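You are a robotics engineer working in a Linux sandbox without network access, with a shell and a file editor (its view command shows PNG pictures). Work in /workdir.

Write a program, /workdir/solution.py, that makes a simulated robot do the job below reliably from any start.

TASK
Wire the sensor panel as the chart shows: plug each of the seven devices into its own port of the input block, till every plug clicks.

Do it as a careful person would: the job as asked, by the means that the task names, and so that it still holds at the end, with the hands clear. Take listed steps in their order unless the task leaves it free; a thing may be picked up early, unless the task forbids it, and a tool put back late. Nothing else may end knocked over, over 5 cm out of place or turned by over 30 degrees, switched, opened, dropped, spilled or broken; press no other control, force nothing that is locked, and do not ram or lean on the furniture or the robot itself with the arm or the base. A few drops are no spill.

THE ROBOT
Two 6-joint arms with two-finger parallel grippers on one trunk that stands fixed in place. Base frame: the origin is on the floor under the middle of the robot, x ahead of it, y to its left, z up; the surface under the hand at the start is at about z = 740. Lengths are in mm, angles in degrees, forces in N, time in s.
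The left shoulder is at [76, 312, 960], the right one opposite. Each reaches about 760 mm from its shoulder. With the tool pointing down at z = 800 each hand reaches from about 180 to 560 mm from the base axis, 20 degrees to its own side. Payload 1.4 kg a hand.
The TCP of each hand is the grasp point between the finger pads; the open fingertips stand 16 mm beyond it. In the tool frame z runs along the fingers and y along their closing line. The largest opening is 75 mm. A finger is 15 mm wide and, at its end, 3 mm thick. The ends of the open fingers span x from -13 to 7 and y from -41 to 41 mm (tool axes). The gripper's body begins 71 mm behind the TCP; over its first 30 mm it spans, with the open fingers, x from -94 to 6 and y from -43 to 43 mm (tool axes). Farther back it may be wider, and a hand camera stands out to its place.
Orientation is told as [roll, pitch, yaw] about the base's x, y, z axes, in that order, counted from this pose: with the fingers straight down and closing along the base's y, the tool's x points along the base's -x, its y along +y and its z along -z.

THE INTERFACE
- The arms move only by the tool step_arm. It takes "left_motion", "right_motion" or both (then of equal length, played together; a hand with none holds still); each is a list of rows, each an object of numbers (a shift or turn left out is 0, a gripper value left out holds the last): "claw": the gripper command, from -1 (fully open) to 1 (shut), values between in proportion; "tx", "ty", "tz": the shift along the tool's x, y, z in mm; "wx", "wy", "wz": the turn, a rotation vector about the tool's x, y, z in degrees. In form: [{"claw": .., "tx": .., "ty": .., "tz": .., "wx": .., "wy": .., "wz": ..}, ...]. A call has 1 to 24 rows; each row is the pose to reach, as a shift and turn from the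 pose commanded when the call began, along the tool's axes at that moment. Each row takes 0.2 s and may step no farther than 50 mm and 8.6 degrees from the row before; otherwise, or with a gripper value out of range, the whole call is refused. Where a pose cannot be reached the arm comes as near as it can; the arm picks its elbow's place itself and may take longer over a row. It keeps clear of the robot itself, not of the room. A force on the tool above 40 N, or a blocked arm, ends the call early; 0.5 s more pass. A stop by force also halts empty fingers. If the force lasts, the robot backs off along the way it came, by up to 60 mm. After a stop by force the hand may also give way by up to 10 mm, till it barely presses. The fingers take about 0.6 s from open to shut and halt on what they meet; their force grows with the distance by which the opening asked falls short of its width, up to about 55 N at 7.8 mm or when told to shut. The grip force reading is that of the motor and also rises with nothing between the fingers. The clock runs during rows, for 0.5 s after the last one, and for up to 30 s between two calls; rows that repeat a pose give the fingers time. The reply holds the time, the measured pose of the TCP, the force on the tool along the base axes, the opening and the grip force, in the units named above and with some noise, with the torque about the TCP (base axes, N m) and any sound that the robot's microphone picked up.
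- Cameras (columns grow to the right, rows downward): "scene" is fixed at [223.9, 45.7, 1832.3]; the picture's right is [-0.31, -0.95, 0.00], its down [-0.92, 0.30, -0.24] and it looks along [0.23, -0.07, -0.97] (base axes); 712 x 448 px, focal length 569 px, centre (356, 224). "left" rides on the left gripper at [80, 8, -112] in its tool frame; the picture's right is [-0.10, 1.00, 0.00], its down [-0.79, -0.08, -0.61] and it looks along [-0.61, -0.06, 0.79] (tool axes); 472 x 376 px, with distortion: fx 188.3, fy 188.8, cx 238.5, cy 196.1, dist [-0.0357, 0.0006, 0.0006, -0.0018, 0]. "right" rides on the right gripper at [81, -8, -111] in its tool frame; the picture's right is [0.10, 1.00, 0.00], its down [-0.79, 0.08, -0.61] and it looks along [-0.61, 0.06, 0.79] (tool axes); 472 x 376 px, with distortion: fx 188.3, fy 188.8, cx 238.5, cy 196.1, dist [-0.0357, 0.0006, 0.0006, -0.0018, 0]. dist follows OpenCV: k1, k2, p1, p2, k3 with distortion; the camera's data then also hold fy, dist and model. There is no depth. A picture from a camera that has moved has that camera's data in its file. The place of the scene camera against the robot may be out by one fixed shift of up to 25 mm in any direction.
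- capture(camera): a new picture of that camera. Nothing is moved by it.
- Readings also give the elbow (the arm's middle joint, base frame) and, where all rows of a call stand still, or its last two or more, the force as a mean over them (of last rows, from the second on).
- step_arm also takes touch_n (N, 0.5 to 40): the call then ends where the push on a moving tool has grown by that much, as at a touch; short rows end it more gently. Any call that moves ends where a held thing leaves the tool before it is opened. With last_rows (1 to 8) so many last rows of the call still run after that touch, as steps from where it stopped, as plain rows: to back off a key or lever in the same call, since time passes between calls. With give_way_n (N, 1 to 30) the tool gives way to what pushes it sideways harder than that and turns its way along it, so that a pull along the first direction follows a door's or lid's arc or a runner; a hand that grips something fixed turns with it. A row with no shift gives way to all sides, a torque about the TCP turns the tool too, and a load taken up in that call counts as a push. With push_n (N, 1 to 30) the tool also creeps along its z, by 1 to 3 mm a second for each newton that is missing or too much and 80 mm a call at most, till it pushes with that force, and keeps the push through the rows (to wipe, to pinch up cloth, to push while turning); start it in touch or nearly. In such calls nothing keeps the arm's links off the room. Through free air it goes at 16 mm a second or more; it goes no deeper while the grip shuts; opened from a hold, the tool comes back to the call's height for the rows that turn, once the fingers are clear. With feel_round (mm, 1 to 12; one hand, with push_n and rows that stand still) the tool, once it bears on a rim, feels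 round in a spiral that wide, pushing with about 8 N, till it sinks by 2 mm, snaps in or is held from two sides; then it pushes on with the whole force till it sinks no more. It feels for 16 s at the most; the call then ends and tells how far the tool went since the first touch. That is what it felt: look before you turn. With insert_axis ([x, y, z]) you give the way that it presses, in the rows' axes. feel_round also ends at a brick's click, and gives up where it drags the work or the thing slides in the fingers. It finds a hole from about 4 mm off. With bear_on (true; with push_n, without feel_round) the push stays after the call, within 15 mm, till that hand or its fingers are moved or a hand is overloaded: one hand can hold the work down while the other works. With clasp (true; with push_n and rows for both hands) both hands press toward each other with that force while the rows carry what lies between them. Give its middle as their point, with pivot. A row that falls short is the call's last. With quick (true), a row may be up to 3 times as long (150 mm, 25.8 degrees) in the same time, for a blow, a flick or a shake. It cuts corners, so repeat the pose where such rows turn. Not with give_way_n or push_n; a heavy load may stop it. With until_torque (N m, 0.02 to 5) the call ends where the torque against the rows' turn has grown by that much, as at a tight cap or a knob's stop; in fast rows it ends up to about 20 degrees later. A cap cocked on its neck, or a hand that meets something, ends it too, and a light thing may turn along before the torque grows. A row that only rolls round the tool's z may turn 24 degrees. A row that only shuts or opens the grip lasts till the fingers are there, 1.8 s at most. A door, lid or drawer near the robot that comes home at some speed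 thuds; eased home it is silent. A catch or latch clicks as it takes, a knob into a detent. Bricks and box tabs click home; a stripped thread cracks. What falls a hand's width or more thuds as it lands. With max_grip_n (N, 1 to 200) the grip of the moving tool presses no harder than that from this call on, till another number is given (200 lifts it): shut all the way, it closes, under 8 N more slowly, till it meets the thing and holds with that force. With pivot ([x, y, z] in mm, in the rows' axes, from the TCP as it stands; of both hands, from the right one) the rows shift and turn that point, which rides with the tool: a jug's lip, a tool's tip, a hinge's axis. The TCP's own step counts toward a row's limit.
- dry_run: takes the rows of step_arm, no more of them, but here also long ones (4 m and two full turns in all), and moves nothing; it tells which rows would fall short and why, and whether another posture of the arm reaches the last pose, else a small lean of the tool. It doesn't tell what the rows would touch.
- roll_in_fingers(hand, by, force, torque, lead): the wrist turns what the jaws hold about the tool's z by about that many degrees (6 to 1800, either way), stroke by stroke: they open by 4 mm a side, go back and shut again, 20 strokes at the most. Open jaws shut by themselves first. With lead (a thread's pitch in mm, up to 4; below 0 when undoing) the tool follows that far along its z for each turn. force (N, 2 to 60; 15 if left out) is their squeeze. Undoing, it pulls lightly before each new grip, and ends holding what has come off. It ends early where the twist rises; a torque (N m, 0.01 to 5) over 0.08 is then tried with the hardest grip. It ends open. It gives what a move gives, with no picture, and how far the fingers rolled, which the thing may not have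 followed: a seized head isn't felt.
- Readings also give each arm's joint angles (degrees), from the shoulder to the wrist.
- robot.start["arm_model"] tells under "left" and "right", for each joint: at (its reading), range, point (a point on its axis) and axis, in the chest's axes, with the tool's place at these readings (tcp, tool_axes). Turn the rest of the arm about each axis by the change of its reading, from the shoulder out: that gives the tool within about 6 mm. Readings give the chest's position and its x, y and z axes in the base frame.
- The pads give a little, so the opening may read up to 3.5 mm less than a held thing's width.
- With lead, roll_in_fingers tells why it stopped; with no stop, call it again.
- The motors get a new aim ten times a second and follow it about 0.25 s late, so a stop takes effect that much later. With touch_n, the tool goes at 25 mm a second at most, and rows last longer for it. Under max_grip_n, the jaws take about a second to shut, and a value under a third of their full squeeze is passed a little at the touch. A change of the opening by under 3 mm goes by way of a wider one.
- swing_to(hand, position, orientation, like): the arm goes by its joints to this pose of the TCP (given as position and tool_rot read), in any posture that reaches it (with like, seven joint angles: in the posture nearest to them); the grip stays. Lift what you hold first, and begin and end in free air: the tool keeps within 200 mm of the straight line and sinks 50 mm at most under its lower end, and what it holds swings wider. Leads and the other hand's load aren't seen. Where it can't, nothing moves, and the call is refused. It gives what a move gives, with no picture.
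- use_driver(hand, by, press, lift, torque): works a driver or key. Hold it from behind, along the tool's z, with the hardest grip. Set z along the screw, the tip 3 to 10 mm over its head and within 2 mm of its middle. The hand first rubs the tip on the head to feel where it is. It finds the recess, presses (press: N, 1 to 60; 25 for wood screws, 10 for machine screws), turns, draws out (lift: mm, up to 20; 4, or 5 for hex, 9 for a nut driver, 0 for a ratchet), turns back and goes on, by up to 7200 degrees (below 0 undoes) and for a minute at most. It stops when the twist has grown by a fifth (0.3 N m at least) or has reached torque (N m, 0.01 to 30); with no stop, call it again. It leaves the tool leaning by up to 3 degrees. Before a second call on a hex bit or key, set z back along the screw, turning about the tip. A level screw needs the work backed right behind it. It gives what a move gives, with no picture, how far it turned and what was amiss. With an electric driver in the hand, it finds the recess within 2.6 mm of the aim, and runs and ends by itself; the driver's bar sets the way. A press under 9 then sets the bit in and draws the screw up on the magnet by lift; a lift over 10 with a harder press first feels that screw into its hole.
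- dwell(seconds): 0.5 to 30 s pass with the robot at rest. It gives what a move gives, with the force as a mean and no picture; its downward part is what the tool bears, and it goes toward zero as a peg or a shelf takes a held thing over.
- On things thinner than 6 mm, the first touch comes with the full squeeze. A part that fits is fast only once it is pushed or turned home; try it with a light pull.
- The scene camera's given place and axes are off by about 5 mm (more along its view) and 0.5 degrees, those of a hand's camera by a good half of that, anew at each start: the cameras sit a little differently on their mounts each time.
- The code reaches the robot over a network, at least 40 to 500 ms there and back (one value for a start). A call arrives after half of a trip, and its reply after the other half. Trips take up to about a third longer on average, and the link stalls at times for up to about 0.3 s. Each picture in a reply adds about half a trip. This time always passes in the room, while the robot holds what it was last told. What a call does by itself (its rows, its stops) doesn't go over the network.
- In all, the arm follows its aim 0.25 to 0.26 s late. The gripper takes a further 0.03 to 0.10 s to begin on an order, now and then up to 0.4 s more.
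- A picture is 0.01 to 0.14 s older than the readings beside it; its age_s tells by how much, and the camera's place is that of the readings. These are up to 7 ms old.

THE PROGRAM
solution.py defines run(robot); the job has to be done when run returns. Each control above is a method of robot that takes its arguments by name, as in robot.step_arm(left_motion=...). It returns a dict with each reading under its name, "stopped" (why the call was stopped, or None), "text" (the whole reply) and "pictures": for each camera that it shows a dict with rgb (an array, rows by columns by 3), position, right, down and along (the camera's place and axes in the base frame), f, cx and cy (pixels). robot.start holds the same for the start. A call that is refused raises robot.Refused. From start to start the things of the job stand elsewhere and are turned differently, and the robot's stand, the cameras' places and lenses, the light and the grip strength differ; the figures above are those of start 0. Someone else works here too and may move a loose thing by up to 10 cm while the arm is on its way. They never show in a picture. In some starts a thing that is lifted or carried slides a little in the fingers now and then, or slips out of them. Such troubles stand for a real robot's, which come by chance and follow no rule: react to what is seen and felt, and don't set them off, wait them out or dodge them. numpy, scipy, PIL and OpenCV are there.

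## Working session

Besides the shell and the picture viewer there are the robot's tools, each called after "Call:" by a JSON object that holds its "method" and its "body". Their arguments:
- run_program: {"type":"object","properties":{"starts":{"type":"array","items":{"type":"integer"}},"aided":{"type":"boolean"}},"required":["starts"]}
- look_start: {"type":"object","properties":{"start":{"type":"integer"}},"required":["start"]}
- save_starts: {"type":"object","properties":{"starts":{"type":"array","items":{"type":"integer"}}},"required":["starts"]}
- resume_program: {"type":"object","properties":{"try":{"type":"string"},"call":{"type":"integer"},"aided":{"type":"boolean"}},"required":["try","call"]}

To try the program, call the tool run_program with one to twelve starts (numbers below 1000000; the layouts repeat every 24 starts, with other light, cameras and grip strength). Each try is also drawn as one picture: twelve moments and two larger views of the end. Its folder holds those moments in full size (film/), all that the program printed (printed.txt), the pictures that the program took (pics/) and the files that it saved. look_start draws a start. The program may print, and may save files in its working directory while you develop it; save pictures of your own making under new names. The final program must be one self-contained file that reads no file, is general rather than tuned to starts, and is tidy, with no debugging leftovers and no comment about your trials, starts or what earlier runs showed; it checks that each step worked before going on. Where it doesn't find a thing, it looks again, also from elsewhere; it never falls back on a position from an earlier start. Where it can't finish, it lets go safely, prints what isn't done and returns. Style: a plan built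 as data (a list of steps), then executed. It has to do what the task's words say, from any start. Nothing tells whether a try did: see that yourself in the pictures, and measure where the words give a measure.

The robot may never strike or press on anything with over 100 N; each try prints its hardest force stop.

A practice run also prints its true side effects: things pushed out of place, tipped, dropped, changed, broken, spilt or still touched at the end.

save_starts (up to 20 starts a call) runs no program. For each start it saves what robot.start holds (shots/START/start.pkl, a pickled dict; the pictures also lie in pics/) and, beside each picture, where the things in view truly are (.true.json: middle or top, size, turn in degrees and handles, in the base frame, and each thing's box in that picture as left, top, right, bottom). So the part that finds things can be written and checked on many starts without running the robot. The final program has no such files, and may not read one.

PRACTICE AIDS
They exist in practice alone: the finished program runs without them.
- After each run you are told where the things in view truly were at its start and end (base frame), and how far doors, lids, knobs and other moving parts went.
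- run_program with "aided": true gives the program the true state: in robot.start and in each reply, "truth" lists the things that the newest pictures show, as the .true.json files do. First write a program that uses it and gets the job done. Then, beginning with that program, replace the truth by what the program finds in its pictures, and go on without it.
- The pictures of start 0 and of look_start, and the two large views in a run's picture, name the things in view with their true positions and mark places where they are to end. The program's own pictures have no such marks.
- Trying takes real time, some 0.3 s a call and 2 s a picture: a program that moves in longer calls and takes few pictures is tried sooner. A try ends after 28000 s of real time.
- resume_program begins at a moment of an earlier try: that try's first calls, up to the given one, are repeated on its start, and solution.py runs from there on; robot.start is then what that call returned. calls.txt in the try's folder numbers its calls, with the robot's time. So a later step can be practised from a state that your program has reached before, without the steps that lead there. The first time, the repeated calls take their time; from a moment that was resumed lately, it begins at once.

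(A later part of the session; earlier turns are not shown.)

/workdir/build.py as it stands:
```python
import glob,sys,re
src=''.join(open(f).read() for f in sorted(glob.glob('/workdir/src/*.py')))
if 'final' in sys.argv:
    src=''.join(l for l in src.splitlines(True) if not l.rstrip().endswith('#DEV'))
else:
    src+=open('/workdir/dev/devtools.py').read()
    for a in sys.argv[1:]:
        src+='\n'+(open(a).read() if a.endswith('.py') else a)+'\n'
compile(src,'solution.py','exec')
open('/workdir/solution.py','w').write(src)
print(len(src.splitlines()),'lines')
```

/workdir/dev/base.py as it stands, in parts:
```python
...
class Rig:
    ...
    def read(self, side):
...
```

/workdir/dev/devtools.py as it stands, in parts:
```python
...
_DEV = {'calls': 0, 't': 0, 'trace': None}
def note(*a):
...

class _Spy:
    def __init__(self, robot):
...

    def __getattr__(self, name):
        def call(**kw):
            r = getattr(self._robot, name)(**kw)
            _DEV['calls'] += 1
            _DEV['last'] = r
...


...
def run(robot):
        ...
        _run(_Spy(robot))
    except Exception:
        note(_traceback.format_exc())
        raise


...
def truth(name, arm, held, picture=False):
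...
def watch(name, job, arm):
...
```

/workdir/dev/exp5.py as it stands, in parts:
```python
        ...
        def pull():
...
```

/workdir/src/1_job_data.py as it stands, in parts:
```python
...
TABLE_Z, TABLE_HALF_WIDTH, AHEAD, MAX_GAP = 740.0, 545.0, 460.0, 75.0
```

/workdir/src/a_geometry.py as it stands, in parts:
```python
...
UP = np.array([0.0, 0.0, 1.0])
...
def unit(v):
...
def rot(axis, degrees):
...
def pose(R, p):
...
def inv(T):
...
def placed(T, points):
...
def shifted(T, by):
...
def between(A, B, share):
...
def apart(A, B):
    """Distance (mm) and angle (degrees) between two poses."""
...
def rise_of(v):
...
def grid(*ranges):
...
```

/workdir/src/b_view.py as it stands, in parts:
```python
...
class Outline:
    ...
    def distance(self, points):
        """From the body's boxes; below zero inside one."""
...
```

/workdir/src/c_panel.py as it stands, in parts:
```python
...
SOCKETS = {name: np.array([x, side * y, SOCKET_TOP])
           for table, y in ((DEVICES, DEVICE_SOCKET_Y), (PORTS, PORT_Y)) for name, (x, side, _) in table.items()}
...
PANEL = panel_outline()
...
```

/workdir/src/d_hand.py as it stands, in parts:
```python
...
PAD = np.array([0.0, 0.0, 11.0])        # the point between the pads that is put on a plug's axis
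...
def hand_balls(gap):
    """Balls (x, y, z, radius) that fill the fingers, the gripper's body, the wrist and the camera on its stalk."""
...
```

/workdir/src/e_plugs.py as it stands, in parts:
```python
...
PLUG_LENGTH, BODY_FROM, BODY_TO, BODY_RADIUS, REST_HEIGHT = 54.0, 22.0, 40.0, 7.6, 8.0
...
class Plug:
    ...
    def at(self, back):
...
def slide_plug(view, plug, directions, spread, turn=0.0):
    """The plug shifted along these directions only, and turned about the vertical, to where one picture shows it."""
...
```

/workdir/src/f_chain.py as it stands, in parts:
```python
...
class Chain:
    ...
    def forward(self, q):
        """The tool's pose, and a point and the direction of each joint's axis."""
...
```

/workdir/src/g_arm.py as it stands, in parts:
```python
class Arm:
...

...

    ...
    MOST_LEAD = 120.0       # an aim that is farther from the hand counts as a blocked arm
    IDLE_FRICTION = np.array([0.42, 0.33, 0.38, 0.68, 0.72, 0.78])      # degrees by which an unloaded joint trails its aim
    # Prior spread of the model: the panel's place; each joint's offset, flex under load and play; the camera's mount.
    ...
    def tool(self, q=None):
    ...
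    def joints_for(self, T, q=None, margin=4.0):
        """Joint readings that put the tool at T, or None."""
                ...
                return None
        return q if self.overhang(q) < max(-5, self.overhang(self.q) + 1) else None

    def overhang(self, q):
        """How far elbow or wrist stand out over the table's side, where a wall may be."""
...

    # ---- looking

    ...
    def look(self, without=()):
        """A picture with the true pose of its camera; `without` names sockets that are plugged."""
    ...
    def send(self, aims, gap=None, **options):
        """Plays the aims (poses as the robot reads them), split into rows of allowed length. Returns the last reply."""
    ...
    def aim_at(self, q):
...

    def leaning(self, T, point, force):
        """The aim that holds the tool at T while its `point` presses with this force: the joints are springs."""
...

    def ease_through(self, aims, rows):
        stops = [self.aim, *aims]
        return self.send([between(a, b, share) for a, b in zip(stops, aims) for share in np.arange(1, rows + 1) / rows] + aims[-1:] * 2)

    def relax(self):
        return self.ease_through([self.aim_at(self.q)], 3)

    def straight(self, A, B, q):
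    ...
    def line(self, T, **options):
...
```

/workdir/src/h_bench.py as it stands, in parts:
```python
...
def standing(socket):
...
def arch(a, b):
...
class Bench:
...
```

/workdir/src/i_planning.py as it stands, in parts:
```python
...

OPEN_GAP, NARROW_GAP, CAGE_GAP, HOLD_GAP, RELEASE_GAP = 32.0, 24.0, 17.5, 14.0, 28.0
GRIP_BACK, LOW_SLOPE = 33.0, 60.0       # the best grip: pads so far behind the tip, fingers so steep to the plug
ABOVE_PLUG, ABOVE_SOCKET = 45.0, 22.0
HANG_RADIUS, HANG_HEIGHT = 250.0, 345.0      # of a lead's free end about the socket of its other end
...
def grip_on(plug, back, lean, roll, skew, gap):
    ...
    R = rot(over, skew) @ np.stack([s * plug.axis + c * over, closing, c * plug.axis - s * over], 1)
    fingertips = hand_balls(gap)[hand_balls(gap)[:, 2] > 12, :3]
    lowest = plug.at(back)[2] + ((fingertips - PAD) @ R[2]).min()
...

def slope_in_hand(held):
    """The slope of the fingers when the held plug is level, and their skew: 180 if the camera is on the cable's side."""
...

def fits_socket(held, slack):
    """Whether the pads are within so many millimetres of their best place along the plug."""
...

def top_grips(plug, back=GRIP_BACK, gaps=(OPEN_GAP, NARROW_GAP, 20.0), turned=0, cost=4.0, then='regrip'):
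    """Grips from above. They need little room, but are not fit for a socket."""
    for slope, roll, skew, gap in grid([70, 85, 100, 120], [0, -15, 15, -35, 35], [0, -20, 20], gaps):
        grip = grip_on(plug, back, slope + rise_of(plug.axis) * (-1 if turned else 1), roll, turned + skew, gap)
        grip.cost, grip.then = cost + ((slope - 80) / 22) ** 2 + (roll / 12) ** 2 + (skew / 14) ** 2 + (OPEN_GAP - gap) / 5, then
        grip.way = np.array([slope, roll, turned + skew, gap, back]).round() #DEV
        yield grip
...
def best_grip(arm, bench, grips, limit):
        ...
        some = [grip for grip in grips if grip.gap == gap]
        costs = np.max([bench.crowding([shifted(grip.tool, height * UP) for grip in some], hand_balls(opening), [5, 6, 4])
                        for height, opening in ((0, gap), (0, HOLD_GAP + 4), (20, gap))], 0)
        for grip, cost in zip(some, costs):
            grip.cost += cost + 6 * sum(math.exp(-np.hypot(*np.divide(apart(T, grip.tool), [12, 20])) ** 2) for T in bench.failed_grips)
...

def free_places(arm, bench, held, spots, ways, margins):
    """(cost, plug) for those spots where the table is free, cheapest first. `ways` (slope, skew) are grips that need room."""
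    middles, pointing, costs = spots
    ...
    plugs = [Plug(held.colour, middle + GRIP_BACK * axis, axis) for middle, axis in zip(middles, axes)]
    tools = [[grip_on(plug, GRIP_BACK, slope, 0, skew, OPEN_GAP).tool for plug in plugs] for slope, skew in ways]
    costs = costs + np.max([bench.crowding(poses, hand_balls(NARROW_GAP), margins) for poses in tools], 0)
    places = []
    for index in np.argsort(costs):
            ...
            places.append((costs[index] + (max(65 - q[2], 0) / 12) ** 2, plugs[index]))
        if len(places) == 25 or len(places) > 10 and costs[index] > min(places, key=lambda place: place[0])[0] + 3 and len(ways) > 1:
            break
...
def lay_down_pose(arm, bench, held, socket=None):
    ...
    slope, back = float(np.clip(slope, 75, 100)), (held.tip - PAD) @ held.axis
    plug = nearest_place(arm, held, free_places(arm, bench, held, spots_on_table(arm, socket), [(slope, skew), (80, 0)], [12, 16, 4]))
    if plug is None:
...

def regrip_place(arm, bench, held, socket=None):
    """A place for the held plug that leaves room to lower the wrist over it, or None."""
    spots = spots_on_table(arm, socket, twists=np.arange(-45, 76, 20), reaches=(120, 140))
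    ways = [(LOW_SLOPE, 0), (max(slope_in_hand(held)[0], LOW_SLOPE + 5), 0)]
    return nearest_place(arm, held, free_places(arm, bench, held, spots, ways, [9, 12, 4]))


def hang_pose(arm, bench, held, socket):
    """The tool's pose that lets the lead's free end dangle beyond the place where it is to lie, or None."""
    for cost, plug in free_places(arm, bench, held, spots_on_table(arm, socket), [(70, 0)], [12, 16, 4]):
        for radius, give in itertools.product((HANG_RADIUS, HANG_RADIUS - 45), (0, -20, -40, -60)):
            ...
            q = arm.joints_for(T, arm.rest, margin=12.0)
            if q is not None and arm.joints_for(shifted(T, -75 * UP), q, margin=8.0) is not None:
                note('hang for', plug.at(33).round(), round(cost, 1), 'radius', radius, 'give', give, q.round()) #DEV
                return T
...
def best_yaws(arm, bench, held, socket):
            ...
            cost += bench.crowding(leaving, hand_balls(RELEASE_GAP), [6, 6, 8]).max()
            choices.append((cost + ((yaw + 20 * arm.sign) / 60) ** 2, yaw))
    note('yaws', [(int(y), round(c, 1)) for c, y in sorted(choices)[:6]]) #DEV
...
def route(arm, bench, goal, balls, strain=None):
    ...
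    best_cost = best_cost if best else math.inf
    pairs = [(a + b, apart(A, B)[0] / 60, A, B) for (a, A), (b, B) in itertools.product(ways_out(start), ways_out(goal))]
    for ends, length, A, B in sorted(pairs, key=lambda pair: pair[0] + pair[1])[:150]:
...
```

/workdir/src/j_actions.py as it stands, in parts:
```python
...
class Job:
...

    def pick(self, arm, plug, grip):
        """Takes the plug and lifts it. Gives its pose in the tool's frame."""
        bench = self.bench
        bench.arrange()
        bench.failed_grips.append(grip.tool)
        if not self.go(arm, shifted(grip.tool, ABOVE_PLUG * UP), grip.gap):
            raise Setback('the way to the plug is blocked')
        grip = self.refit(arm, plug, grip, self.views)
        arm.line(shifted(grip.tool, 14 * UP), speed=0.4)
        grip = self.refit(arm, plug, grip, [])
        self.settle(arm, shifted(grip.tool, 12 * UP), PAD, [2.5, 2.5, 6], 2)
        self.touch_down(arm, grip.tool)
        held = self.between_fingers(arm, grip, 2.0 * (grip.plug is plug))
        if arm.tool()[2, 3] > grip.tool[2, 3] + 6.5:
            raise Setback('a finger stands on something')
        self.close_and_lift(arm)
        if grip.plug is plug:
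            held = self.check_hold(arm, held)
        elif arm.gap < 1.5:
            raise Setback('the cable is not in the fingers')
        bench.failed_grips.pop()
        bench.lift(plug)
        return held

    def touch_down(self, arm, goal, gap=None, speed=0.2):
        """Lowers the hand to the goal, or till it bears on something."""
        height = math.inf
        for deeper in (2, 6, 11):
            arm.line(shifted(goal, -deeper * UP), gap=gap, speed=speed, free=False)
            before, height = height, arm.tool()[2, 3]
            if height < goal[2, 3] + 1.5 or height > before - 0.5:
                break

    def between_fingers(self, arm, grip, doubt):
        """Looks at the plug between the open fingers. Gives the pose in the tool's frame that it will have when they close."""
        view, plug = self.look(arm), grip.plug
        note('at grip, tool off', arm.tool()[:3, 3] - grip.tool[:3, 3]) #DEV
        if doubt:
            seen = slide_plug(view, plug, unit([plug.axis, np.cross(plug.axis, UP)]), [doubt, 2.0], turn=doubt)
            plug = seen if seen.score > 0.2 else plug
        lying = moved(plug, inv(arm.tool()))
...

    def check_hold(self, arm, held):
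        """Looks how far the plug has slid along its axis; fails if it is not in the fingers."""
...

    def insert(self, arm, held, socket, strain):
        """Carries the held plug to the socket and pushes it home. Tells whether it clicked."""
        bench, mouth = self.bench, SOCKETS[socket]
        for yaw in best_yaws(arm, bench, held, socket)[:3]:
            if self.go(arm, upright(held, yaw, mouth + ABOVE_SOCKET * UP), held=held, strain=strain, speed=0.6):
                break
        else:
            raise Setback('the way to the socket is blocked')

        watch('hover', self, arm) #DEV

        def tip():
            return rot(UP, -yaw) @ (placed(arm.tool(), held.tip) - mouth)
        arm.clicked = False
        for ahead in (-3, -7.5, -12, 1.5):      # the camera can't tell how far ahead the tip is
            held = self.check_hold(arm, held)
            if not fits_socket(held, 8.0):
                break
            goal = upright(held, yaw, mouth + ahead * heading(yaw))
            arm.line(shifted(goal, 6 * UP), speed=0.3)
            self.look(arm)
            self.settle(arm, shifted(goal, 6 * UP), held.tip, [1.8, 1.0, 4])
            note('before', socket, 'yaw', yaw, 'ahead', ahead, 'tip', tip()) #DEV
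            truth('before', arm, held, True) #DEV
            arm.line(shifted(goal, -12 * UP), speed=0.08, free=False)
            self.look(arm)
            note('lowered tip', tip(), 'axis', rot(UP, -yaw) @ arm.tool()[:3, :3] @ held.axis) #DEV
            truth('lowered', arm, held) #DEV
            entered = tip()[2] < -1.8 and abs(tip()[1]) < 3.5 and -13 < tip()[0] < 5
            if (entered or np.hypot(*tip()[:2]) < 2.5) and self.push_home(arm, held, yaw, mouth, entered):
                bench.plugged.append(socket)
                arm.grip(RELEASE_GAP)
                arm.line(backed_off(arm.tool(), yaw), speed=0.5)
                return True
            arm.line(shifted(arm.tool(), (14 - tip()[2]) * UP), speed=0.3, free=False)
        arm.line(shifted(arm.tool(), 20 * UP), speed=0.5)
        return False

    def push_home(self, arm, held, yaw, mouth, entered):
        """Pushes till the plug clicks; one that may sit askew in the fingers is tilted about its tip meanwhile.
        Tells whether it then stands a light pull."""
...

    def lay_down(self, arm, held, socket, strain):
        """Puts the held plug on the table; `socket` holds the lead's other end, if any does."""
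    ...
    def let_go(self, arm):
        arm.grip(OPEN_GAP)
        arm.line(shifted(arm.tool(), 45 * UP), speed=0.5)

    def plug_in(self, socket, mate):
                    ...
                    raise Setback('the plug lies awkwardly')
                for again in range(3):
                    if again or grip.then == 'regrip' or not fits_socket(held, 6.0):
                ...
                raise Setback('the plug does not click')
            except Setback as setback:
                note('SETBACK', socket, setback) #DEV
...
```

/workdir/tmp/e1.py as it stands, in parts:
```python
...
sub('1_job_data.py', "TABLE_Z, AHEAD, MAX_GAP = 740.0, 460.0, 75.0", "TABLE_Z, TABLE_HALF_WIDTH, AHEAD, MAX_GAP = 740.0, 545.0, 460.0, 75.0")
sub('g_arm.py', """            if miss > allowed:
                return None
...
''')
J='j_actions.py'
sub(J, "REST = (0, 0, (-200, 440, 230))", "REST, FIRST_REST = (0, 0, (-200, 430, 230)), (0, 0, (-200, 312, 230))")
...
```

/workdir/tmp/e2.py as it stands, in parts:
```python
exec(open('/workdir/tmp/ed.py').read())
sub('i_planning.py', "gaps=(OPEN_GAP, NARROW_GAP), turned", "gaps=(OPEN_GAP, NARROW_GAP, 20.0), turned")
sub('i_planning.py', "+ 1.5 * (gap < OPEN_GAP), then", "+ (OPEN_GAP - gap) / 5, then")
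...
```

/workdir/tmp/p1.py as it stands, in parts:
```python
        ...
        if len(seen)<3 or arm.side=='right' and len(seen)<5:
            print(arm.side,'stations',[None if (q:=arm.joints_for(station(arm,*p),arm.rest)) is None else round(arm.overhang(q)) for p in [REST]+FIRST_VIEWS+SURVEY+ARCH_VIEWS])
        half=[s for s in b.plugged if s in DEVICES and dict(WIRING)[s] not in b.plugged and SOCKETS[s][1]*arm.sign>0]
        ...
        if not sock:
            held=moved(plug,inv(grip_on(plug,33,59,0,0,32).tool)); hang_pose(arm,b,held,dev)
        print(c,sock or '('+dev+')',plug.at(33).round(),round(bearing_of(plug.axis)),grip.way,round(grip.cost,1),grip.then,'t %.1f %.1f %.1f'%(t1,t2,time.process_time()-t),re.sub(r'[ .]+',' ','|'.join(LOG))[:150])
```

```bash
cd /workdir && rm -rf tmp/src_021 && cp -r src tmp/src_021 && cat tmp/ed.py && cat > tmp/e.py <<'E'
exec(open('/workdir/tmp/ed.py').read())
# ---- the robot's own body
sub('g_arm.py',"""        return q if self.overhang(q) < max(-5, self.overhang(self.q) + 1) else None
""","""        return q if self.room(q) > min(0, self.room(self.q) - 1) else None
""")
cut('g_arm.py',"    def overhang(self, q):","    # ---- looking",'''    def room(self, q):
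        """How far elbow and wrist are from the table's side, where a wall may be, and the hand from the beam and the upper arm."""
        F, P, _ = self.chain.forward(q)
        wall = TABLE_HALF_WIDTH - (np.abs(placed(self.base, P[2:])[:, 1]) + [60, 47, 47, 47]).max()
        balls = hand_balls(0)[hand_balls(0)[:, 3] > 0]
        points, upper_arm = placed(F, balls[:, :3]), unit(P[2] - P[1])
        beam = np.hypot(np.maximum(points[:, 0] - self.BEAM_FRONT, 0), np.maximum(np.abs(points[:, 2] - self.BEAM_Z) - 17, 0))
        link = np.linalg.norm(points - P[1] - np.maximum((points - P[1]) @ upper_arm, 0)[:, None] * upper_arm, axis=1) - 47
        return min(wall, (np.minimum(beam, link) - balls[:, 3]).min())

''')
sub('g_arm.py',"""    IDLE_FRICTION =""","""    BEAM_FRONT, BEAM_Z = 174.0, 850.0       # the beam that carries the arms, in the base frame
    IDLE_FRICTION =""")
cut('g_arm.py',"    def leaning(self, T, point, force):","    def ease_through",'''    def bend(self, q, point, force):
        """How far the joints' aims must lead for a `point` of the tool to press with this force: the joints are springs."""
        F, origins, axes = self.chain.forward(q)
        return self.YIELD * (np.cross(axes, placed(F, point) - origins) @ (self.base[:3, :3].T @ force)) / 1000

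    def leaning(self, T, point, force):
        """The aim that holds the tool at T while its `point` presses with this force."""
        q = self.joints_for(T, margin=1.0)
        q = self.q if q is None else q
        aims = (self.aim_at(q + share * self.bend(q, point, force)) for share in np.arange(1, 0, -0.04))
        return next((aim for aim in aims if apart(aim, self.reading)[0] < self.MOST_LEAD), self.aim)

''')
sub('g_arm.py',"""    def ease_through(self, aims, rows):
        stops = [self.aim, *aims]
        return self.send([between(a, b, share) for a, b in zip(stops, aims) for share in np.arange(1, rows + 1) / rows] + aims[-1:] * 2)

    def relax(self):
        return self.ease_through([self.aim_at(self.q)], 3)
""","""    def ease_to(self, aim, rows, **options):
        return self.send([between(self.aim, aim, share) for share in np.arange(1, rows + 1) / rows] + [aim] * 2, **options)

    def relax(self):
        return self.ease_to(self.aim_at(self.q), 3)
""")

# ---- grips
sub('i_planning.py',"""OPEN_GAP, NARROW_GAP, CAGE_GAP, HOLD_GAP, RELEASE_GAP = 32.0, 24.0, 17.5, 14.0, 28.0
GRIP_BACK, LOW_SLOPE = 33.0, 60.0       # the best grip: pads so far behind the tip, fingers so steep to the plug
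""","""OPEN_GAP, NARROW_GAP, HOLD_GAP, RELEASE_GAP = 32.0, 24.0, 14.0, 28.0
GRIP_BACK, LOW_SLOPE = 34.0, 60.0       # the best grip: pads so far behind the tip, fingers so steep to the plug
SHALLOW = 1.5       # the pads close so far over a plug's axis, which leaves room to press it flat on the table
LIGHT_GRIP, FLAT_PRESS, PUSH = 5.0, 12.0, 24.0      # forces
""")
cut('i_planning.py',"    fingertips = hand_balls(gap)[hand","def slope_in_hand",'''    tool = pose(R, plug.at(back) + SHALLOW * over - R @ PAD)
    too_low = max(-fingertip_height(tool, gap), 0)
    return Grip(plug, back, shifted(tool, too_low * UP), gap, (too_low / 1.5) ** 2)


def fingertip_height(T, gap=HOLD_GAP):
    return placed(T, hand_balls(gap)[hand_balls(gap)[:, 2] > 12, :3])[:, 2].min()


def grounded(T):
    """The tool's pose T, lowered till the fingertips are on the table."""
    return shifted(T, -fingertip_height(T) * UP)


''')
cut('i_planning.py',"def fits_socket(held, slack):","def top_grips",'''def fits_socket(held):
    """Whether the pads are on the plug's body."""
    return BODY_FROM + 4 < (held.tip - PAD) @ held.axis < BODY_TO + 3


def low_grips(plug):
    """Grips on a plug that can be pressed flat where it lies. They leave the hand clear of the panel when the plug points down."""
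    rise, level = rise_of(plug.axis), replace(plug, axis=unit(plug.axis * [1, 1, 0]))
    level.tip = plug.at(GRIP_BACK) + GRIP_BACK * level.axis
    if -25 < rise < 10 and min(plug.at(12)[2], plug.at(BODY_TO)[2]) < REST_HEIGHT + 4 and PANEL.distance(plug.at(np.arange(0, 60, 10))).min() > 14:
        for slope, roll, skew, gap in grid([LOW_SLOPE - 1, LOW_SLOPE + 2], [0, -8, 8], [0, -10, 10], [OPEN_GAP, NARROW_GAP]):
            grip = grip_on(level, GRIP_BACK, slope, roll, skew, gap)
            grip.plug = plug
            grip.cost += ((slope - LOW_SLOPE + 1) / 4) ** 2 + (roll / 7) ** 2 + (skew / 10) ** 2 + 2 * (gap < OPEN_GAP) + (rise / 20) ** 2
            grip.way = np.array([slope, roll, skew, gap]).round() #DEV
            yield grip


''')
sub('i_planning.py',"""        grip.cost, grip.then = cost + ((slope - 80) / 22) ** 2 + (roll / 12) ** 2 + (skew / 14) ** 2 + (OPEN_GAP - gap) / 5, then
""","""        grip.cost += cost + ((slope - 72) / 22) ** 2 + (roll / 12) ** 2 + (skew / 14) ** 2 + (OPEN_GAP - gap) / 5
        grip.then = then
""")
sub('i_planning.py',"grid([70, 85, 100, 120], [0, -15, 15, -35, 35]","grid([68, 76, 86, 100, 120], [0, -15, 15, -35, 35]")
sub('i_planning.py',"""        costs = np.max([bench.crowding([shifted(grip.tool, height * UP) for grip in some], hand_balls(opening), [5, 6, 4])
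                        for height, opening in ((0, gap), (0, HOLD_GAP + 4), (20, gap))], 0)
""","""        closed = [grounded(grip.tool) if grip.then == 'insert' else grip.tool for grip in some]
        costs = np.max([bench.crowding(poses, hand_balls(opening), [5, 6, 4]) for poses, opening in (
            ([grip.tool for grip in some], gap), ([shifted(grip.tool, 20 * UP) for grip in some], gap), (closed, HOLD_GAP + 2))], 0)
""")
sub('i_planning.py',"""def free_places(arm, bench, held, spots, ways, margins):
    \"\"\"(cost, plug) for those spots where the table is free, cheapest first. `ways` (slope, skew) are grips that need room.\"\"\"""",
"""def free_places(arm, bench, held, spots, ways, margins):
    \"\"\"(cost, plug) for those spots where the table is free, cheapest first. `ways` (slope, skew, gap) are grips that need room.\"\"\"""")
sub('i_planning.py',"""    tools = [[grip_on(plug, GRIP_BACK, slope, 0, skew, OPEN_GAP).tool for plug in plugs] for slope, skew in ways]
    costs = costs + np.max([bench.crowding(poses, hand_balls(NARROW_GAP), margins) for poses in tools], 0)
""","""    tools = [[grounded(grip_on(plug, GRIP_BACK, slope, 0, skew, gap).tool) for plug in plugs] for slope, skew, gap in ways]
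    costs = costs + np.max([bench.crowding(poses, hand_balls(gap), margins) for poses, (_, _, gap) in zip(tools, ways)], 0)
""")
sub('i_planning.py',"""costs[index] > min(places, key=lambda place: place[0])[0] + 3 and len(ways) > 1:""","""costs[index] > min(places, key=lambda place: place[0])[0] + 6:""")
sub('i_planning.py',"[(slope, skew), (80, 0)], [12, 16, 4]","[(slope, skew, NARROW_GAP), (80, 0, NARROW_GAP)], [12, 16, 4]")
sub('i_planning.py',"""    \"\"\"A place for the held plug that leaves room to lower the wrist over it, or None.\"\"\"
    spots = spots_on_table(arm, socket, twists=np.arange(-45, 76, 20), reaches=(120, 140))
    ways = [(LOW_SLOPE, 0), (max(slope_in_hand(held)[0], LOW_SLOPE + 5), 0)]
    return nearest_place(arm, held, free_places(arm, bench, held, spots, ways, [9, 12, 4]))
""","""    \"\"\"The tool's pose that presses the held plug on a free part of the table with the wrist low, or None.\"\"\"
    spots = spots_on_table(arm, socket, twists=np.arange(-45, 76, 20), reaches=(120, 140))
    plug = nearest_place(arm, held, free_places(arm, bench, held, spots, [(LOW_SLOPE, 0, HOLD_GAP + 4)], [9, 12, 4]))
    return None if plug is None else grounded(grip_on(plug, GRIP_BACK, LOW_SLOPE, 0, 0, HOLD_GAP).tool)
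""")
sub('i_planning.py',"def regrip_place(","def regrip_pose(")
sub('i_planning.py',"[(70, 0)], [12, 16, 4]","[(70, 0, NARROW_GAP)], [12, 16, 4]")
sub('i_planning.py',"""            if q is not None and arm.joints_for(shifted(T, -75 * UP), q, margin=8.0) is not None:
""","""            sunk = None if q is None else arm.joints_for(shifted(T, -75 * UP), q, margin=8.0)
            if sunk is not None and min(arm.room(q), arm.room(sunk)) > 18:
""")
sub('i_planning.py',"""            choices.append((cost + ((yaw + 20 * arm.sign) / 60) ** 2, yaw))""","""            cost += (max(18 - arm.room(q + arm.bend(q, held.tip, -PUSH * UP)), 0) / 5) ** 2
            choices.append((cost + ((yaw + 20 * arm.sign) / 60) ** 2, yaw))""")
sub('i_planning.py',"""    pairs = [(a + b, apart(A, B)[0] / 60, A, B)""","""    pairs = [(a + b, apart(A, B)[0] / 60, A, B)""")

# ---- handling
cut('j_actions.py',"    def pick(self, arm, plug, grip):","    def check_hold",'''    def pick(self, arm, plug, grip):
        """Takes the plug and lifts it. Gives its pose in the tool's frame."""
        bench, on_plug = self.bench, grip.plug is plug
        bench.arrange()
        bench.failed_grips.append(grip.tool)
        if not self.go(arm, shifted(grip.tool, ABOVE_PLUG * UP), grip.gap):
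            raise Setback('the way to the plug is blocked')
        grip = self.refit(arm, plug, grip, self.views)
        arm.line(shifted(grip.tool, 14 * UP), speed=0.4)
        grip = self.refit(arm, plug, grip, [])
        self.settle(arm, shifted(grip.tool, 11 * UP), PAD, [2.5, 2.5, 6], 2)
        self.sink(arm, shifted(grip.tool, -3 * UP * (grip.then == 'lay down')))
        held = self.between_fingers(arm, grip, 2.0 * on_plug)
        if arm.tool()[2, 3] > grip.tool[2, 3] + 4.5:
            raise Setback('a finger stands on something')
        if grip.then == 'insert':
            held = self.press_flat(arm, grounded(arm.tool()), held)
        else:
            arm.grip(0)
        arm.line(shifted(arm.tool(), 30 * UP), speed=0.5, gap=0)
        if on_plug:
            held = self.check_hold(arm, held)
        elif arm.gap < 1.5:
            raise Setback('the cable is not in the fingers')
        bench.failed_grips.pop()
        bench.lift(plug)
        return held

    def sink(self, arm, goal):
        """Lowers the hand to the goal, or till it bears on something."""
        height, deeper = math.inf, 0.0
        for _ in range(3):
            arm.line(shifted(goal, -deeper * UP), speed=0.2, free=False)
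            before, height = height, arm.tool()[2, 3] - goal[2, 3]
            note('sunk to', round(height, 1)) #DEV
            if height < 1.2 or height > before - 0.4:
                break
            deeper += min(height, 4)

    def between_fingers(self, arm, grip, doubt):
        """Looks at the plug between the open fingers. Gives the pose in the tool's frame that it will have when they close."""
        view, plug = self.look(arm), grip.plug
        note('at grip, tool off', arm.tool()[:3, 3] - grip.tool[:3, 3]) #DEV
        if doubt:
            seen = slide_plug(view, plug, unit([plug.axis, np.cross(plug.axis, UP)]), [doubt, 2.0], turn=doubt)
            plug = seen if seen.score > 0.2 else plug
        lying = moved(plug, inv(arm.tool()))
        axis = unit(lying.axis * [1, 0, 1])
        held = Plug(plug.colour, lying.at(grip.back) * [1, 0, 1] + grip.back * axis, axis)
        note('held back', round((held.tip - PAD) @ axis, 1), 'deep', round(np.cross(axis, held.tip - PAD)[1], 1), 'side', lying.at(grip.back)[1].round(1), 'lean', round(math.degrees(math.atan2(axis[0], axis[2]))), 'score', round(plug.score, 2)) #DEV
        truth('lying', arm, held) #DEV
        return held

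    def press_flat(self, arm, goal, held):
        """Presses the plug on the table in a light grip, so that it slides and turns in the fingers till it lies flat;
        then grips it hard. Gives its pose in the tool's frame."""
        arm.grip(0, max_grip_n=LIGHT_GRIP)
        truth('light', arm, held, True) #DEV
        arm.line(shifted(goal, -2 * UP), speed=0.2, free=False)
        arm.ease_to(arm.leaning(shifted(goal, -2 * UP), PAD, -FLAT_PRESS * UP), 6)
        self.look(arm)
        T, height = arm.tool(), fingertip_height(arm.tool())
        arm.grip(0, max_grip_n=200)
        arm.relax()
        up = T[2, :3] * [1, 0, 1]
        axis = unit(np.cross([0, 1, 0], up))
        middle = PAD + up * (REST_HEIGHT - placed(grounded(T), PAD)[2]) / (up @ up)
        flat = Plug(held.colour, middle + ((held.tip - PAD) @ held.axis) * axis, axis)
        note('flat: fingertips', round(height, 1), 'off', T[:3, 3] - goal[:3, 3], 'lean', round(slope_in_hand(flat)[0], 1), 'gap', arm.gap) #DEV
        truth('flat', arm, flat) #DEV
        if height > 5:
            raise Setback('the hand stands on something')
        return flat

    def regrip(self, arm, held, socket, strain):
        """Turns the held plug in the fingers till it is fit for a socket. Gives its pose in the tool's frame."""
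        goal = regrip_pose(arm, self.bench, held, socket)
        if goal is None or not self.go(arm, shifted(goal, 30 * UP), held=held, strain=strain, speed=0.6):
            raise Setback('there is no room to change the grip')
        held = self.check_hold(arm, held)
        note('regrip from lean', round(slope_in_hand(held)[0])) #DEV
        truth('carried', arm, held) #DEV
        arm.line(shifted(goal, 8 * UP), speed=0.3, free=False)
        held = self.press_flat(arm, goal, held)
        arm.line(shifted(arm.tool(), 30 * UP), speed=0.5)
        return self.check_hold(arm, held)

''')
cut('j_actions.py',"    def insert(self, arm, held, socket, strain):","    def lay_down(self",'''    def insert(self, arm, held, socket, strain):
        """Carries the held plug to the socket, pushes it home and lets go of it."""
        bench, mouth = self.bench, SOCKETS[socket]
        for yaw in best_yaws(arm, bench, held, socket)[:3]:
            if self.go(arm, upright(held, yaw, mouth + ABOVE_SOCKET * UP), held=held, strain=strain, speed=0.6):
                break
        else:
            raise Setback('the way to the socket is blocked')
        watch('hover', self, arm) #DEV
        held, arm.clicked = self.check_hold(arm, held), False
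        if not (fits_socket(held) and self.find_mouth(arm, held, yaw, mouth) and self.push_home(arm, held, yaw, mouth)):
            arm.line(shifted(arm.tool(), 30 * UP), speed=0.3)
            raise Setback('the plug does not go in')
        bench.plugged.append(socket)
        arm.grip(RELEASE_GAP)
        arm.line(backed_off(arm.tool(), yaw), speed=0.5)

    def find_mouth(self, arm, held, yaw, mouth):
        """Sets the plug down on the socket, each time where the hole is likeliest, till its nose sinks in."""
        def tip():
            return rot(UP, -yaw) @ (placed(arm.tool(), held.tip) - mouth)
        offsets = grid(np.arange(-9, 9.1, 0.5), np.arange(-3, 3.1, 0.5), [0])
        belief = 1 / (1 + ((offsets / [4, 2, 1]) ** 2).sum(1)) ** 2     # the camera can't tell well how far ahead the tip is
        drift = np.zeros(3)
        for _ in range(5):
            goal = upright(held, yaw, mouth + rot(UP, yaw) @ (offsets[belief.argmax()] - drift))
            arm.line(shifted(goal, 5 * UP), speed=0.3)
            self.look(arm)
            self.settle(arm, shifted(goal, 5 * UP), held.tip, [1.5, 1.0, 3])
            note('before', 'yaw', yaw, 'target', offsets[belief.argmax()][:2], 'drift', drift[:2], 'tip', tip()) #DEV
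            truth('before', arm, held, True) #DEV
            above = tip()
            arm.line(shifted(goal, -3 * UP), speed=0.08, free=False)
            note('touched tip', tip()) #DEV
            arm.ease_to(arm.leaning(shifted(goal, -4 * UP), held.tip, -4 * UP), 4)
            self.look(arm)
            note('lowered tip', tip(), 'axis', rot(UP, -yaw) @ arm.tool()[:3, :3] @ held.axis) #DEV
            truth('lowered', arm, held) #DEV
            if tip()[2] < -1.8 and abs(tip()[1]) < 4 and abs(tip()[0]) < 10:
                return True
            belief *= 1 - 0.8 * np.exp(-((offsets - tip())[:, :2] ** 2).sum(1) / 10)
            drift = 0.3 * drift + 0.7 * np.clip((tip() - above) * [1, 1, 0], -5, 5)
            arm.relax()
            arm.line(shifted(arm.tool(), (9 - tip()[2]) * UP), speed=0.3, free=False)
        return False

    def push_home(self, arm, held, yaw, mouth):
        """Pushes, rocking the plug a little, till it clicks. Tells whether it then stands a light pull."""
        tip = np.array([*mouth[:2], placed(arm.tool(), held.tip)[2]])
        held = replace(held, tip=placed(inv(arm.tool()), tip))
        for force, give in ((0.75 * PUSH, 0), (PUSH, 0), (PUSH, 4), (PUSH, -5)):
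            reply = arm.ease_to(arm.leaning(upright(held, yaw, tip - 5 * UP, give), held.tip, -force * UP), 8)
            note('pressed', force, round(give), 'F', reply[arm.side + '_ft_force'], 'tip', placed(arm.tool(), held.tip) - tip, arm.clicked) #DEV
            truth('pressed', arm, held, True) #DEV
            if arm.clicked or reply['cut']:
                break
        arm.relax()
        if not arm.clicked:
            return False
        pushed = arm.tool()
        arm.ease_to(arm.leaning(pushed, held.tip, 7 * UP), 4)
        rise = arm.tool()[2, 3] - pushed[2, 3]
        note('pulled, rise', round(rise, 1)) #DEV
        arm.relax()
        return rise < 8

''')
cut('j_actions.py',"                for again in range(3):","            except Setback as setback:",'''                if grip.then == 'regrip':
                    held = self.regrip(arm, held, holder, strain)
                if not fits_socket(held):
                    raise Setback('the grip is not on the plug\\'s body')
                if not tethered:
                    self.lay_out(arm, held, socket)
                self.insert(arm, held, socket, strain)
                if tethered:
                    bench.arches[mate, socket] = arch(standing(mate), standing(socket))
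                return True
''')
sub('j_actions.py',"""        arm.grip(OPEN_GAP)
        arm.line(shifted(arm.tool(), 45 * UP), speed=0.5)""","""        arm.grip(OPEN_GAP, max_grip_n=200)
        arm.line(shifted(arm.tool(), 45 * UP), speed=0.5)""")
E
python3 tmp/e.py && python3 - <<'E'
import re
p='/workdir/dev/devtools.py'; s=open(p).read()
s=s.replace("""            r = getattr(self._robot, name)(**kw)
""","""            if _DEV['calls'] > CALL_LIMIT:
                raise _Enough()
            r = getattr(self._robot, name)(**kw)
""").replace("""class _Spy:""","""CALL_LIMIT = 1000


class _Enough(Exception):
    pass


class _Spy:""").replace("""    except Exception:
        note(_traceback.format_exc())""","""    except _Enough:
        note('CALL LIMIT')
        print('call limit')
    except Exception:
        note(_traceback.format_exc())""")
open(p,'w').write(s)
E
python3 build.py
```

```text
def sub(f,a,b):
    f='/workdir/src/'+f; s=open(f).read(); assert s.count(a)==1,(f,s.count(a),a); open(f,'w').write(s.replace(a,b))
def cut(f,a,b,new):
    "replace from a up to (not including) b"
    f='/workdir/src/'+f; s=open(f).read(); assert s.count(a)==1,(f,s.count(a),a); i=s.index(a); j=s.index(b,i+1) if b else len(s); open(f,'w').write(s[:i]+new+s[j:])
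1792 lines
```

```bash
cd /workdir && cat > tmp/e.py <<'E'
exec(open('/workdir/tmp/ed.py').read())
sub('j_actions.py',"axis = unit(np.cross([0, 1, 0], up))","axis = unit(np.cross(up, [0, 1, 0]) + 0.04 * up)       # the nut is a little thicker than the body")
E
python3 tmp/e.py; sed -i 's/regrip_place/regrip_pose/; s/round(arm.overhang(q))/round(arm.room(q))/; s/grip_on(plug,33,59/grip_on(plug,34,59/' tmp/p1.py; python3 tmp/p1.py 021_start4 021_start7 | cut -c1-250
```

```text
== 021_start4
left stations [27, 97, None, 79, 93, None, None, 73, 84, 94, 114, 95]
30 (NETWORK) [146. 263.   8.] -69 [ 59.   0. -10.  32.] 1.0 insert t 1.8 2.4 3.6 place [114 295 8 ] -75 1 8|place [114 295 8 ] -75 4 1|hang for [-30 277 8 ] 18 7 radius 250 0 give 0 [ 19 -38 128 33 97 6 ]
left stations [27, 100, None, 81, 93, None, None, 72, 83, 94, 113, 95]
72 NETWORK [ 10. 286.  14.] 137 [76.  0.  0. 32. 34.] 4.1 regrip t 1.5 2.6 3.1 place [149 314 8 ] 64 4 9|place [-14 287 8 ] 147 6 8
right stations [45, 148, 164, 137, 90, 116, 136, 82, 105, 120, 156, 15]
120 (SUPPLY) [ 127. -219.    8.] 120 [100.   0.   0.  32.  34.] 5.7 regrip t 4.4 5.3 6.6 place [ 82 -295 8 ] 75 1 8|place [ 114 -295 8 ] 75 4 1|hang for [ 77 -309 8 ] 6 0 radius 250 0 give 0 [-37 6 92 30 53 -31 ]
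right stations [47, 148, 164, 138, 90, 116, 135, 82, 105, 120, 156, 16]
919 SUPPLY [  40. -249.   12.] -113 [86.  0.  0. 32. 34.] 4.4 regrip t 1.0 2.1 2.5 place [ 87 -328 8 ] -96 2 6|place [ 77 -309 8 ] -117 4 5
1025 (BIN B) [-87. 233.   8.] -91 [59.  0.  0. 32.] 0.0 insert t 5.7 6.5 8.2 place [-78 295 8 ] -105 1 8|place [-78 295 8 ] -105 4 1|hang for [-56 306 8 ] 4 3 radius 250 0 give 0 [ 6 -40 128 35 86 -1 ]
1070 BIN B [ 50. 302.   8.] 91 [68.  0.  0. 32. 34.] 4.0 regrip t 1.0 2.1 2.6 place [ 33 320 8 ] 84 2 9|place [ 19 304 8 ] 105 4 8
1194 (VACUUM) [ -95. -291.    8.] 176 [59.  0.  0. 32.] 0.0 insert t 3.8 4.9 6.3 place [-110 -328 8 ] 75 1 8|place [-110 -328 8 ] 75 4 1|hang for [ -56 -306 8 ] 4 3 radius 250 0 give 0 [-57 -13 107 50 40 -52 ]
1240 VACUUM [ -23. -299.    8.] -116 [ 62.  -8. -10.  32.] 4.5 insert t 0.8 1.8 2.4 place [ 11 -319 8 ] -104 2 8|place [ 37 -298 8 ] -99 5 0
1280 (BIN A) [-87. 233.   8.] -91 [59.  0.  0. 32.] 0.0 insert t 3.6 4.4 6.0 place [-78 295 8 ] -105 1 8|place [-78 295 8 ] -105 4 1|hang for [-27 302 8 ] 4 3 radius 250 0 give 0 [ 8 -35 126 31 87 -1 ]
1352 BIN A [ -1. 281.   8.] 133 [76.  0.  0. 32. 34.] 4.0 regrip t 1.6 2.8 3.4 place [ -2 327 8 ] 108 2 6|place [ -8 306 8 ] 129 4 3
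1488 (BIN C) [-154.  249.    8.] -92 [59.  0.  0. 32.] 0.0 insert t 1.7 2.5 4.0 place [-110 295 8 ] -105 1 8|place [-110 295 8 ] -105 4 1|hang for [-104 306 8 ] 4 3 radius 250 0 give -20 [ 10 -34 112 65 89 1 ]
1648 (NEST) [-157. -112.    8.] 109 [59.  0.  0. 32.] 0.0 insert t 1.7 2.7 4.4 place [-110 -295 8 ] 105 1 8|place [-110 -295 8 ] 105 4 1|hang for [ -8 -306 8 ] 4 3 radius 250 0 give 0 [-48 -8 105 40 45 -42 ]
1760 NEST [  -4. -286.    8.] -115 [76.  0.  0. 32. 34.] 4.0 regrip t 1.2 1.7 2.2 place [ -2 -320 8 ] -122 2 5|place [ -8 -306 8 ] -129 4 3
== 021_start7
left stations [44, 126, 153, 149, 142, 132, None, 99, 129, 104, 142, 87]
33 (NETWORK) [150. 277.   8.] -74 [59.  0. 10. 32.] 1.1 insert t 1.8 2.4 3.3 place [114 295 8 ] -75 3 2|place [114 295 8 ] -75 5 2|hang for [ 21 302 8 ] 12 4 radius 250 0 give 0 [-25 -10 110 24 60 -24 ]
left stations [42, 127, 153, 149, 143, 132, None, 99, 127, 105, 140, 87]
77 NETWORK [ 58. 288.  11.] 120 [86.  0.  0. 32. 34.] 4.4 regrip t 1.5 2.6 3.2 place [109 326 8 ] 76 5 0|place [ 40 306 8 ] 129 8 0
right stations [46, 88, 138, 108, 138, None, None, 105, 136, 102, 133, 114]
123 (SUPPLY) [ 113. -203.    8.] 57 [68.  0. 20. 32. 34.] 6.1 regrip t 5.4 6.0 7.3 place [ 82 -295 8 ] 75 1 8|place [ 82 -295 8 ] 75 4 1|hang for [ -45 -266 8 ] 18 3 radius 250 0 give 0 [ -3 -35 126 31 79 -6 ]
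right stations [46, 88, 139, 108, 138, None, None, 105, 135, 102, 133, 115]
208 SUPPLY [  -0. -157.   26.] -95 [76.  0.  0. 20. 34.] 14.1 regrip t 1.2 3.0 3.5 place [ 129 -318 8 ] -56 4 6|place [ -14 -287 8 ] -147 8 5
244 (BIN B) [-42. 282.   8.] -93 [59.  0.  0. 32.] 0.0 insert t 5.0 5.9 7.6 place [-46 295 8 ] -75 1 8|place [-46 295 8 ] -75 4 1|hang for [-56 306 8 ] 4 3 radius 250 0 give 0 [-35 -22 116 33 53 -32 ]
290 BIN B [  4. 290.   8.] 108 [76.  0.  0. 32. 34.] 4.0 regrip t 1.5 2.4 2.9 place [ 11 319 8 ] 104 2 8|place [ 19 304 8 ] 105 4 8
334 (VACUUM) [  38. -218.    8.] 91 [68.  0.  0. 32. 34.] 4.0 regrip t 4.4 5.5 7.1 place [ 18 -295 8 ] 75 1 8|place [ 18 -295 8 ] 75 4 1|hang for [ -56 -306 8 ] 4 3 radius 250 0 give 0 [-18 -28 122 30 66 -15 ]
378 VACUUM [ -61. -300.    8.] -130 [62.  0.  0. 32.] 1.5 insert t 1.0 2.3 2.9 place [ -69 -317 8 ] -128 2 6|place [ -56 -306 8 ] -129 4 3
415 (BIN A) [-42. 283.   8.] -93 [59.  0.  0. 32.] 0.0 insert t 3.4 4.1 5.7 place [-46 295 8 ] -75 1 8|place [-46 295 8 ] -75 4 1|hang for [ -8 306 8 ] 4 3 radius 250 0 give 0 [-29 -14 111 27 58 -27 ]
457 BIN A [  9. 280.   8.] 100 [76.  0.  0. 32. 34.] 4.0 regrip t 1.1 2.0 2.6 place [ 18 328 8 ] 102 2 6|place [ 11 308 8 ] 123 4 3
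502 (BIN C) [-154.  201.    8.] -86 [59.  0.  0. 32.] 0.0 insert t 5.8 6.7 8.3 place [-110 295 8 ] -105 1 8|place [-110 295 8 ] -105 4 1|hang for [-104 306 8 ] 4 3 radius 250 0 give 0 [-43 -29 119 43 48 -39 ]
546 BIN C [-98. 288.   8.] 132 [62.  8.  0. 32.] 1.9 insert t 0.9 1.9 2.4 place [-98 320 8 ] 122 2 5|place [-104 306 8 ] 129 4 3
586 (NEST) [-110. -258.    8.] 73 [59.  0.  0. 32.] 0.0 insert t 1.7 2.5 4.2 place [-110 -295 8 ] 75 1 8|place [-110 -295 8 ] 75 4 1|hang for [ -45 -295 8 ] 4 4 radius 250 0 give 0 [-14 -29 123 30 69 -13 ]
655 NEST [ -39. -272.   12.] -129 [68.  0.  0. 32. 34.] 4.0 regrip t 1.4 2.8 3.4 place [ -23 -323 8 ] -114 2 7|place [ -27 -302 8 ] -135 4 3
```

```bash
cd /workdir && python3 build.py "CALL_LIMIT=125"
```

```text
1794 lines
```

Call:
{"method": "run_program", "body": {"starts": [4,5,1], "aided": true}}

```text
start 4: the program ran to its end; ended at 222 s after 126 calls; force stops 0; side effects: sp plug network b is still touched; picture: runs/023_start4/film.png
truly, at the start (base frame, mm): green lead middle [522.0, 220.0, 743.0]; green plug middle [575.0, 139.0, 748.0], turned 23.0 degrees; green plug middle [535.0, 124.0, 748.0], turned 23.0 degrees; yellow lead middle [450.0, 239.0, 743.0]; yellow plug middle [477.0, 147.0, 748.0], turned 6.0 degrees; yellow plug middle [435.0, 144.0, 748.0], turned 6.0 degrees; yellow lead middle [360.0, 206.0, 743.0]; yellow plug middle [380.0, 111.0, 748.0], turned 1.0 degrees; yellow plug middle [338.0, 112.0, 748.0], turned 1.0 degrees; yellow lead middle [253.0, 223.0, 743.0]; yellow plug middle [271.0, 128.0, 748.0], turned 0.0 degrees; yellow plug middle [229.0, 129.0, 748.0], turned 0.0 degrees; black lead middle [575.0, -422.0, 743.0]; black plug middle [550.0, -329.0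, 748.0], turned 30.0 degrees; black plug middle [513.0, -348.0, 748.0], turned 30.0 degrees; yellow lead middle [441.0, -457.0, 743.0]
truly, at the end (base frame, mm): green lead middle [505.0, -18.0, 819.0]; green plug middle [496.0, 13.0, 792.0], turned 177.0 degrees; green plug middle [494.0, -92.0, 803.0], turned 132.0 degrees; yellow lead middle [448.0, 190.0, 743.0]; yellow plug middle [473.0, 97.0, 748.0], turned 4.0 degrees; yellow plug middle [445.0, 97.0, 748.0], turned 13.0 degrees; yellow lead middle [378.0, 189.0, 743.0]; yellow plug middle [381.0, 97.0, 748.0], turned -14.0 degrees; yellow plug middle [337.0, 97.0, 748.0], turned -12.0 degrees; yellow lead middle [253.0, 223.0, 743.0]; yellow plug middle [271.0, 128.0, 748.0], turned 0.0 degrees; yellow plug middle [229.0, 129.0, 748.0], turned 0.0 degrees; black lead middle [575.0, -422.0, 743.0]; black plug middle [550.0, -329.0, 748.0], turned 30.0 degrees; black plug middle [513.0, -348.0, 748.0], turned 30.0 degrees; yellow lead middle [441.0, -457.0, 743.0]
call limit

start 5: the program ran to its end; ended at 211 s after 126 calls; force stops 0; side effects: sp plug network a is still touched; picture: runs/023_start5/film.png
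truly, at the start (base frame, mm): green lead middle [621.0, 361.0, 743.0]; green plug middle [631.0, 265.0, 748.0], turned -4.0 degrees; green plug middle [590.0, 269.0, 748.0], turned -4.0 degrees; yellow lead middle [476.0, 293.0, 743.0]; yellow plug middle [514.0, 204.0, 748.0], turned 13.0 degrees; yellow plug middle [473.0, 197.0, 748.0], turned 13.0 degrees; yellow lead middle [407.0, 327.0, 743.0]; yellow plug middle [428.0, 233.0, 748.0], turned 2.0 degrees; yellow plug middle [386.0, 233.0, 748.0], turned 2.0 degrees; yellow lead middle [345.0, 191.0, 743.0]; yellow plug middle [352.0, 95.0, 748.0], turned -6.0 degrees; yellow plug middle [310.0, 101.0, 748.0], turned -6.0 degrees; black lead middle [543.0, -357.0, 744.0]; black plug middle [610.0, -290.0, 748.0], turned -31.0 degrees; black plug middle [576.0, -265.0, 748.0], turned -29.0 degrees; yellow lead middle [490.0, -357.0, 745.0]
truly, at the end (base frame, mm): green lead middle [524.0, 140.0, 796.0]; green plug middle [545.0, 110.0, 807.0], turned 177.0 degrees; green plug middle [421.0, 238.0, 754.0], turned 49.0 degrees; yellow lead middle [467.0, 292.0, 743.0]; yellow plug middle [491.0, 203.0, 748.0], turned 8.0 degrees; yellow plug middle [471.0, 197.0, 748.0], turned 13.0 degrees; yellow lead middle [404.0, 293.0, 743.0]; yellow plug middle [428.0, 201.0, 748.0], turned 2.0 degrees; yellow plug middle [386.0, 197.0, 748.0], turned 3.0 degrees; yellow lead middle [345.0, 191.0, 743.0]; yellow plug middle [352.0, 95.0, 748.0], turned -6.0 degrees; yellow plug middle [310.0, 101.0, 748.0], turned -6.0 degrees; black lead middle [543.0, -357.0, 744.0]; black plug middle [610.0, -290.0, 748.0], turned -31.0 degrees; yellow lead middle [490.0, -357.0, 745.0]; yellow lead middle [324.0, -345.0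, 743.0]
call limit

start 1: the program ran to its end; ended at 216 s after 126 calls; force stops 0; side effects: sp plug network b is still touched; picture: runs/023_start1/film.png
truly, at the start (base frame, mm): green lead middle [622.0, 382.0, 748.0]; green plug middle [630.0, 297.0, 748.0], turned -158.0 degrees; green plug middle [605.0, 287.0, 748.0], turned 160.0 degrees; yellow lead middle [504.0, 354.0, 743.0]; yellow plug middle [514.0, 257.0, 748.0], turned -1.0 degrees; yellow plug middle [473.0, 264.0, 748.0], turned -6.0 degrees; yellow lead middle [303.0, 200.0, 760.0]; yellow plug middle [343.0, 131.0, 748.0], turned 20.0 degrees; yellow plug middle [303.0, 119.0, 748.0], turned 20.0 degrees; yellow lead middle [358.0, 319.0, 743.0]; yellow plug middle [367.0, 223.0, 748.0], turned -5.0 degrees; yellow plug middle [325.0, 228.0, 748.0], turned -5.0 degrees; black lead middle [590.0, -404.0, 743.0]; black plug middle [608.0, -309.0, 748.0], turned 4.0 degrees; black plug middle [566.0, -310.0, 748.0], turned 4.0 degrees; yellow lead middle [488.0, -337.0, 743.0]
truly, at the end (base frame, mm): green lead middle [515.0, 141.0, 788.0]; green plug middle [416.0, 246.0, 750.0], turned -129.0 degrees; green plug middle [553.0, 107.0, 803.0], turned 21.0 degrees; yellow lead middle [495.0, 290.0, 743.0]; yellow plug middle [501.0, 197.0, 748.0], turned -8.0 degrees; yellow plug middle [463.0, 197.0, 748.0], turned -7.0 degrees; yellow lead middle [330.0, 135.0, 760.0]; yellow plug middle [358.0, 57.0, 748.0], turned 7.0 degrees; yellow plug middle [313.0, 58.0, 748.0], turned 9.0 degrees; yellow lead middle [369.0, 277.0, 743.0]; yellow plug middle [376.0, 196.0, 748.0], turned -14.0 degrees; yellow plug middle [350.0, 174.0, 748.0], turned 0.0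 degrees; black lead middle [590.0, -404.0, 743.0]; black plug middle [608.0, -309.0, 748.0], turned 4.0 degrees; black plug middle [566.0, -310.0, 748.0], turned 4.0 degrees; yellow lead middle [488.0, -337.0, 743.0]
call limit
```

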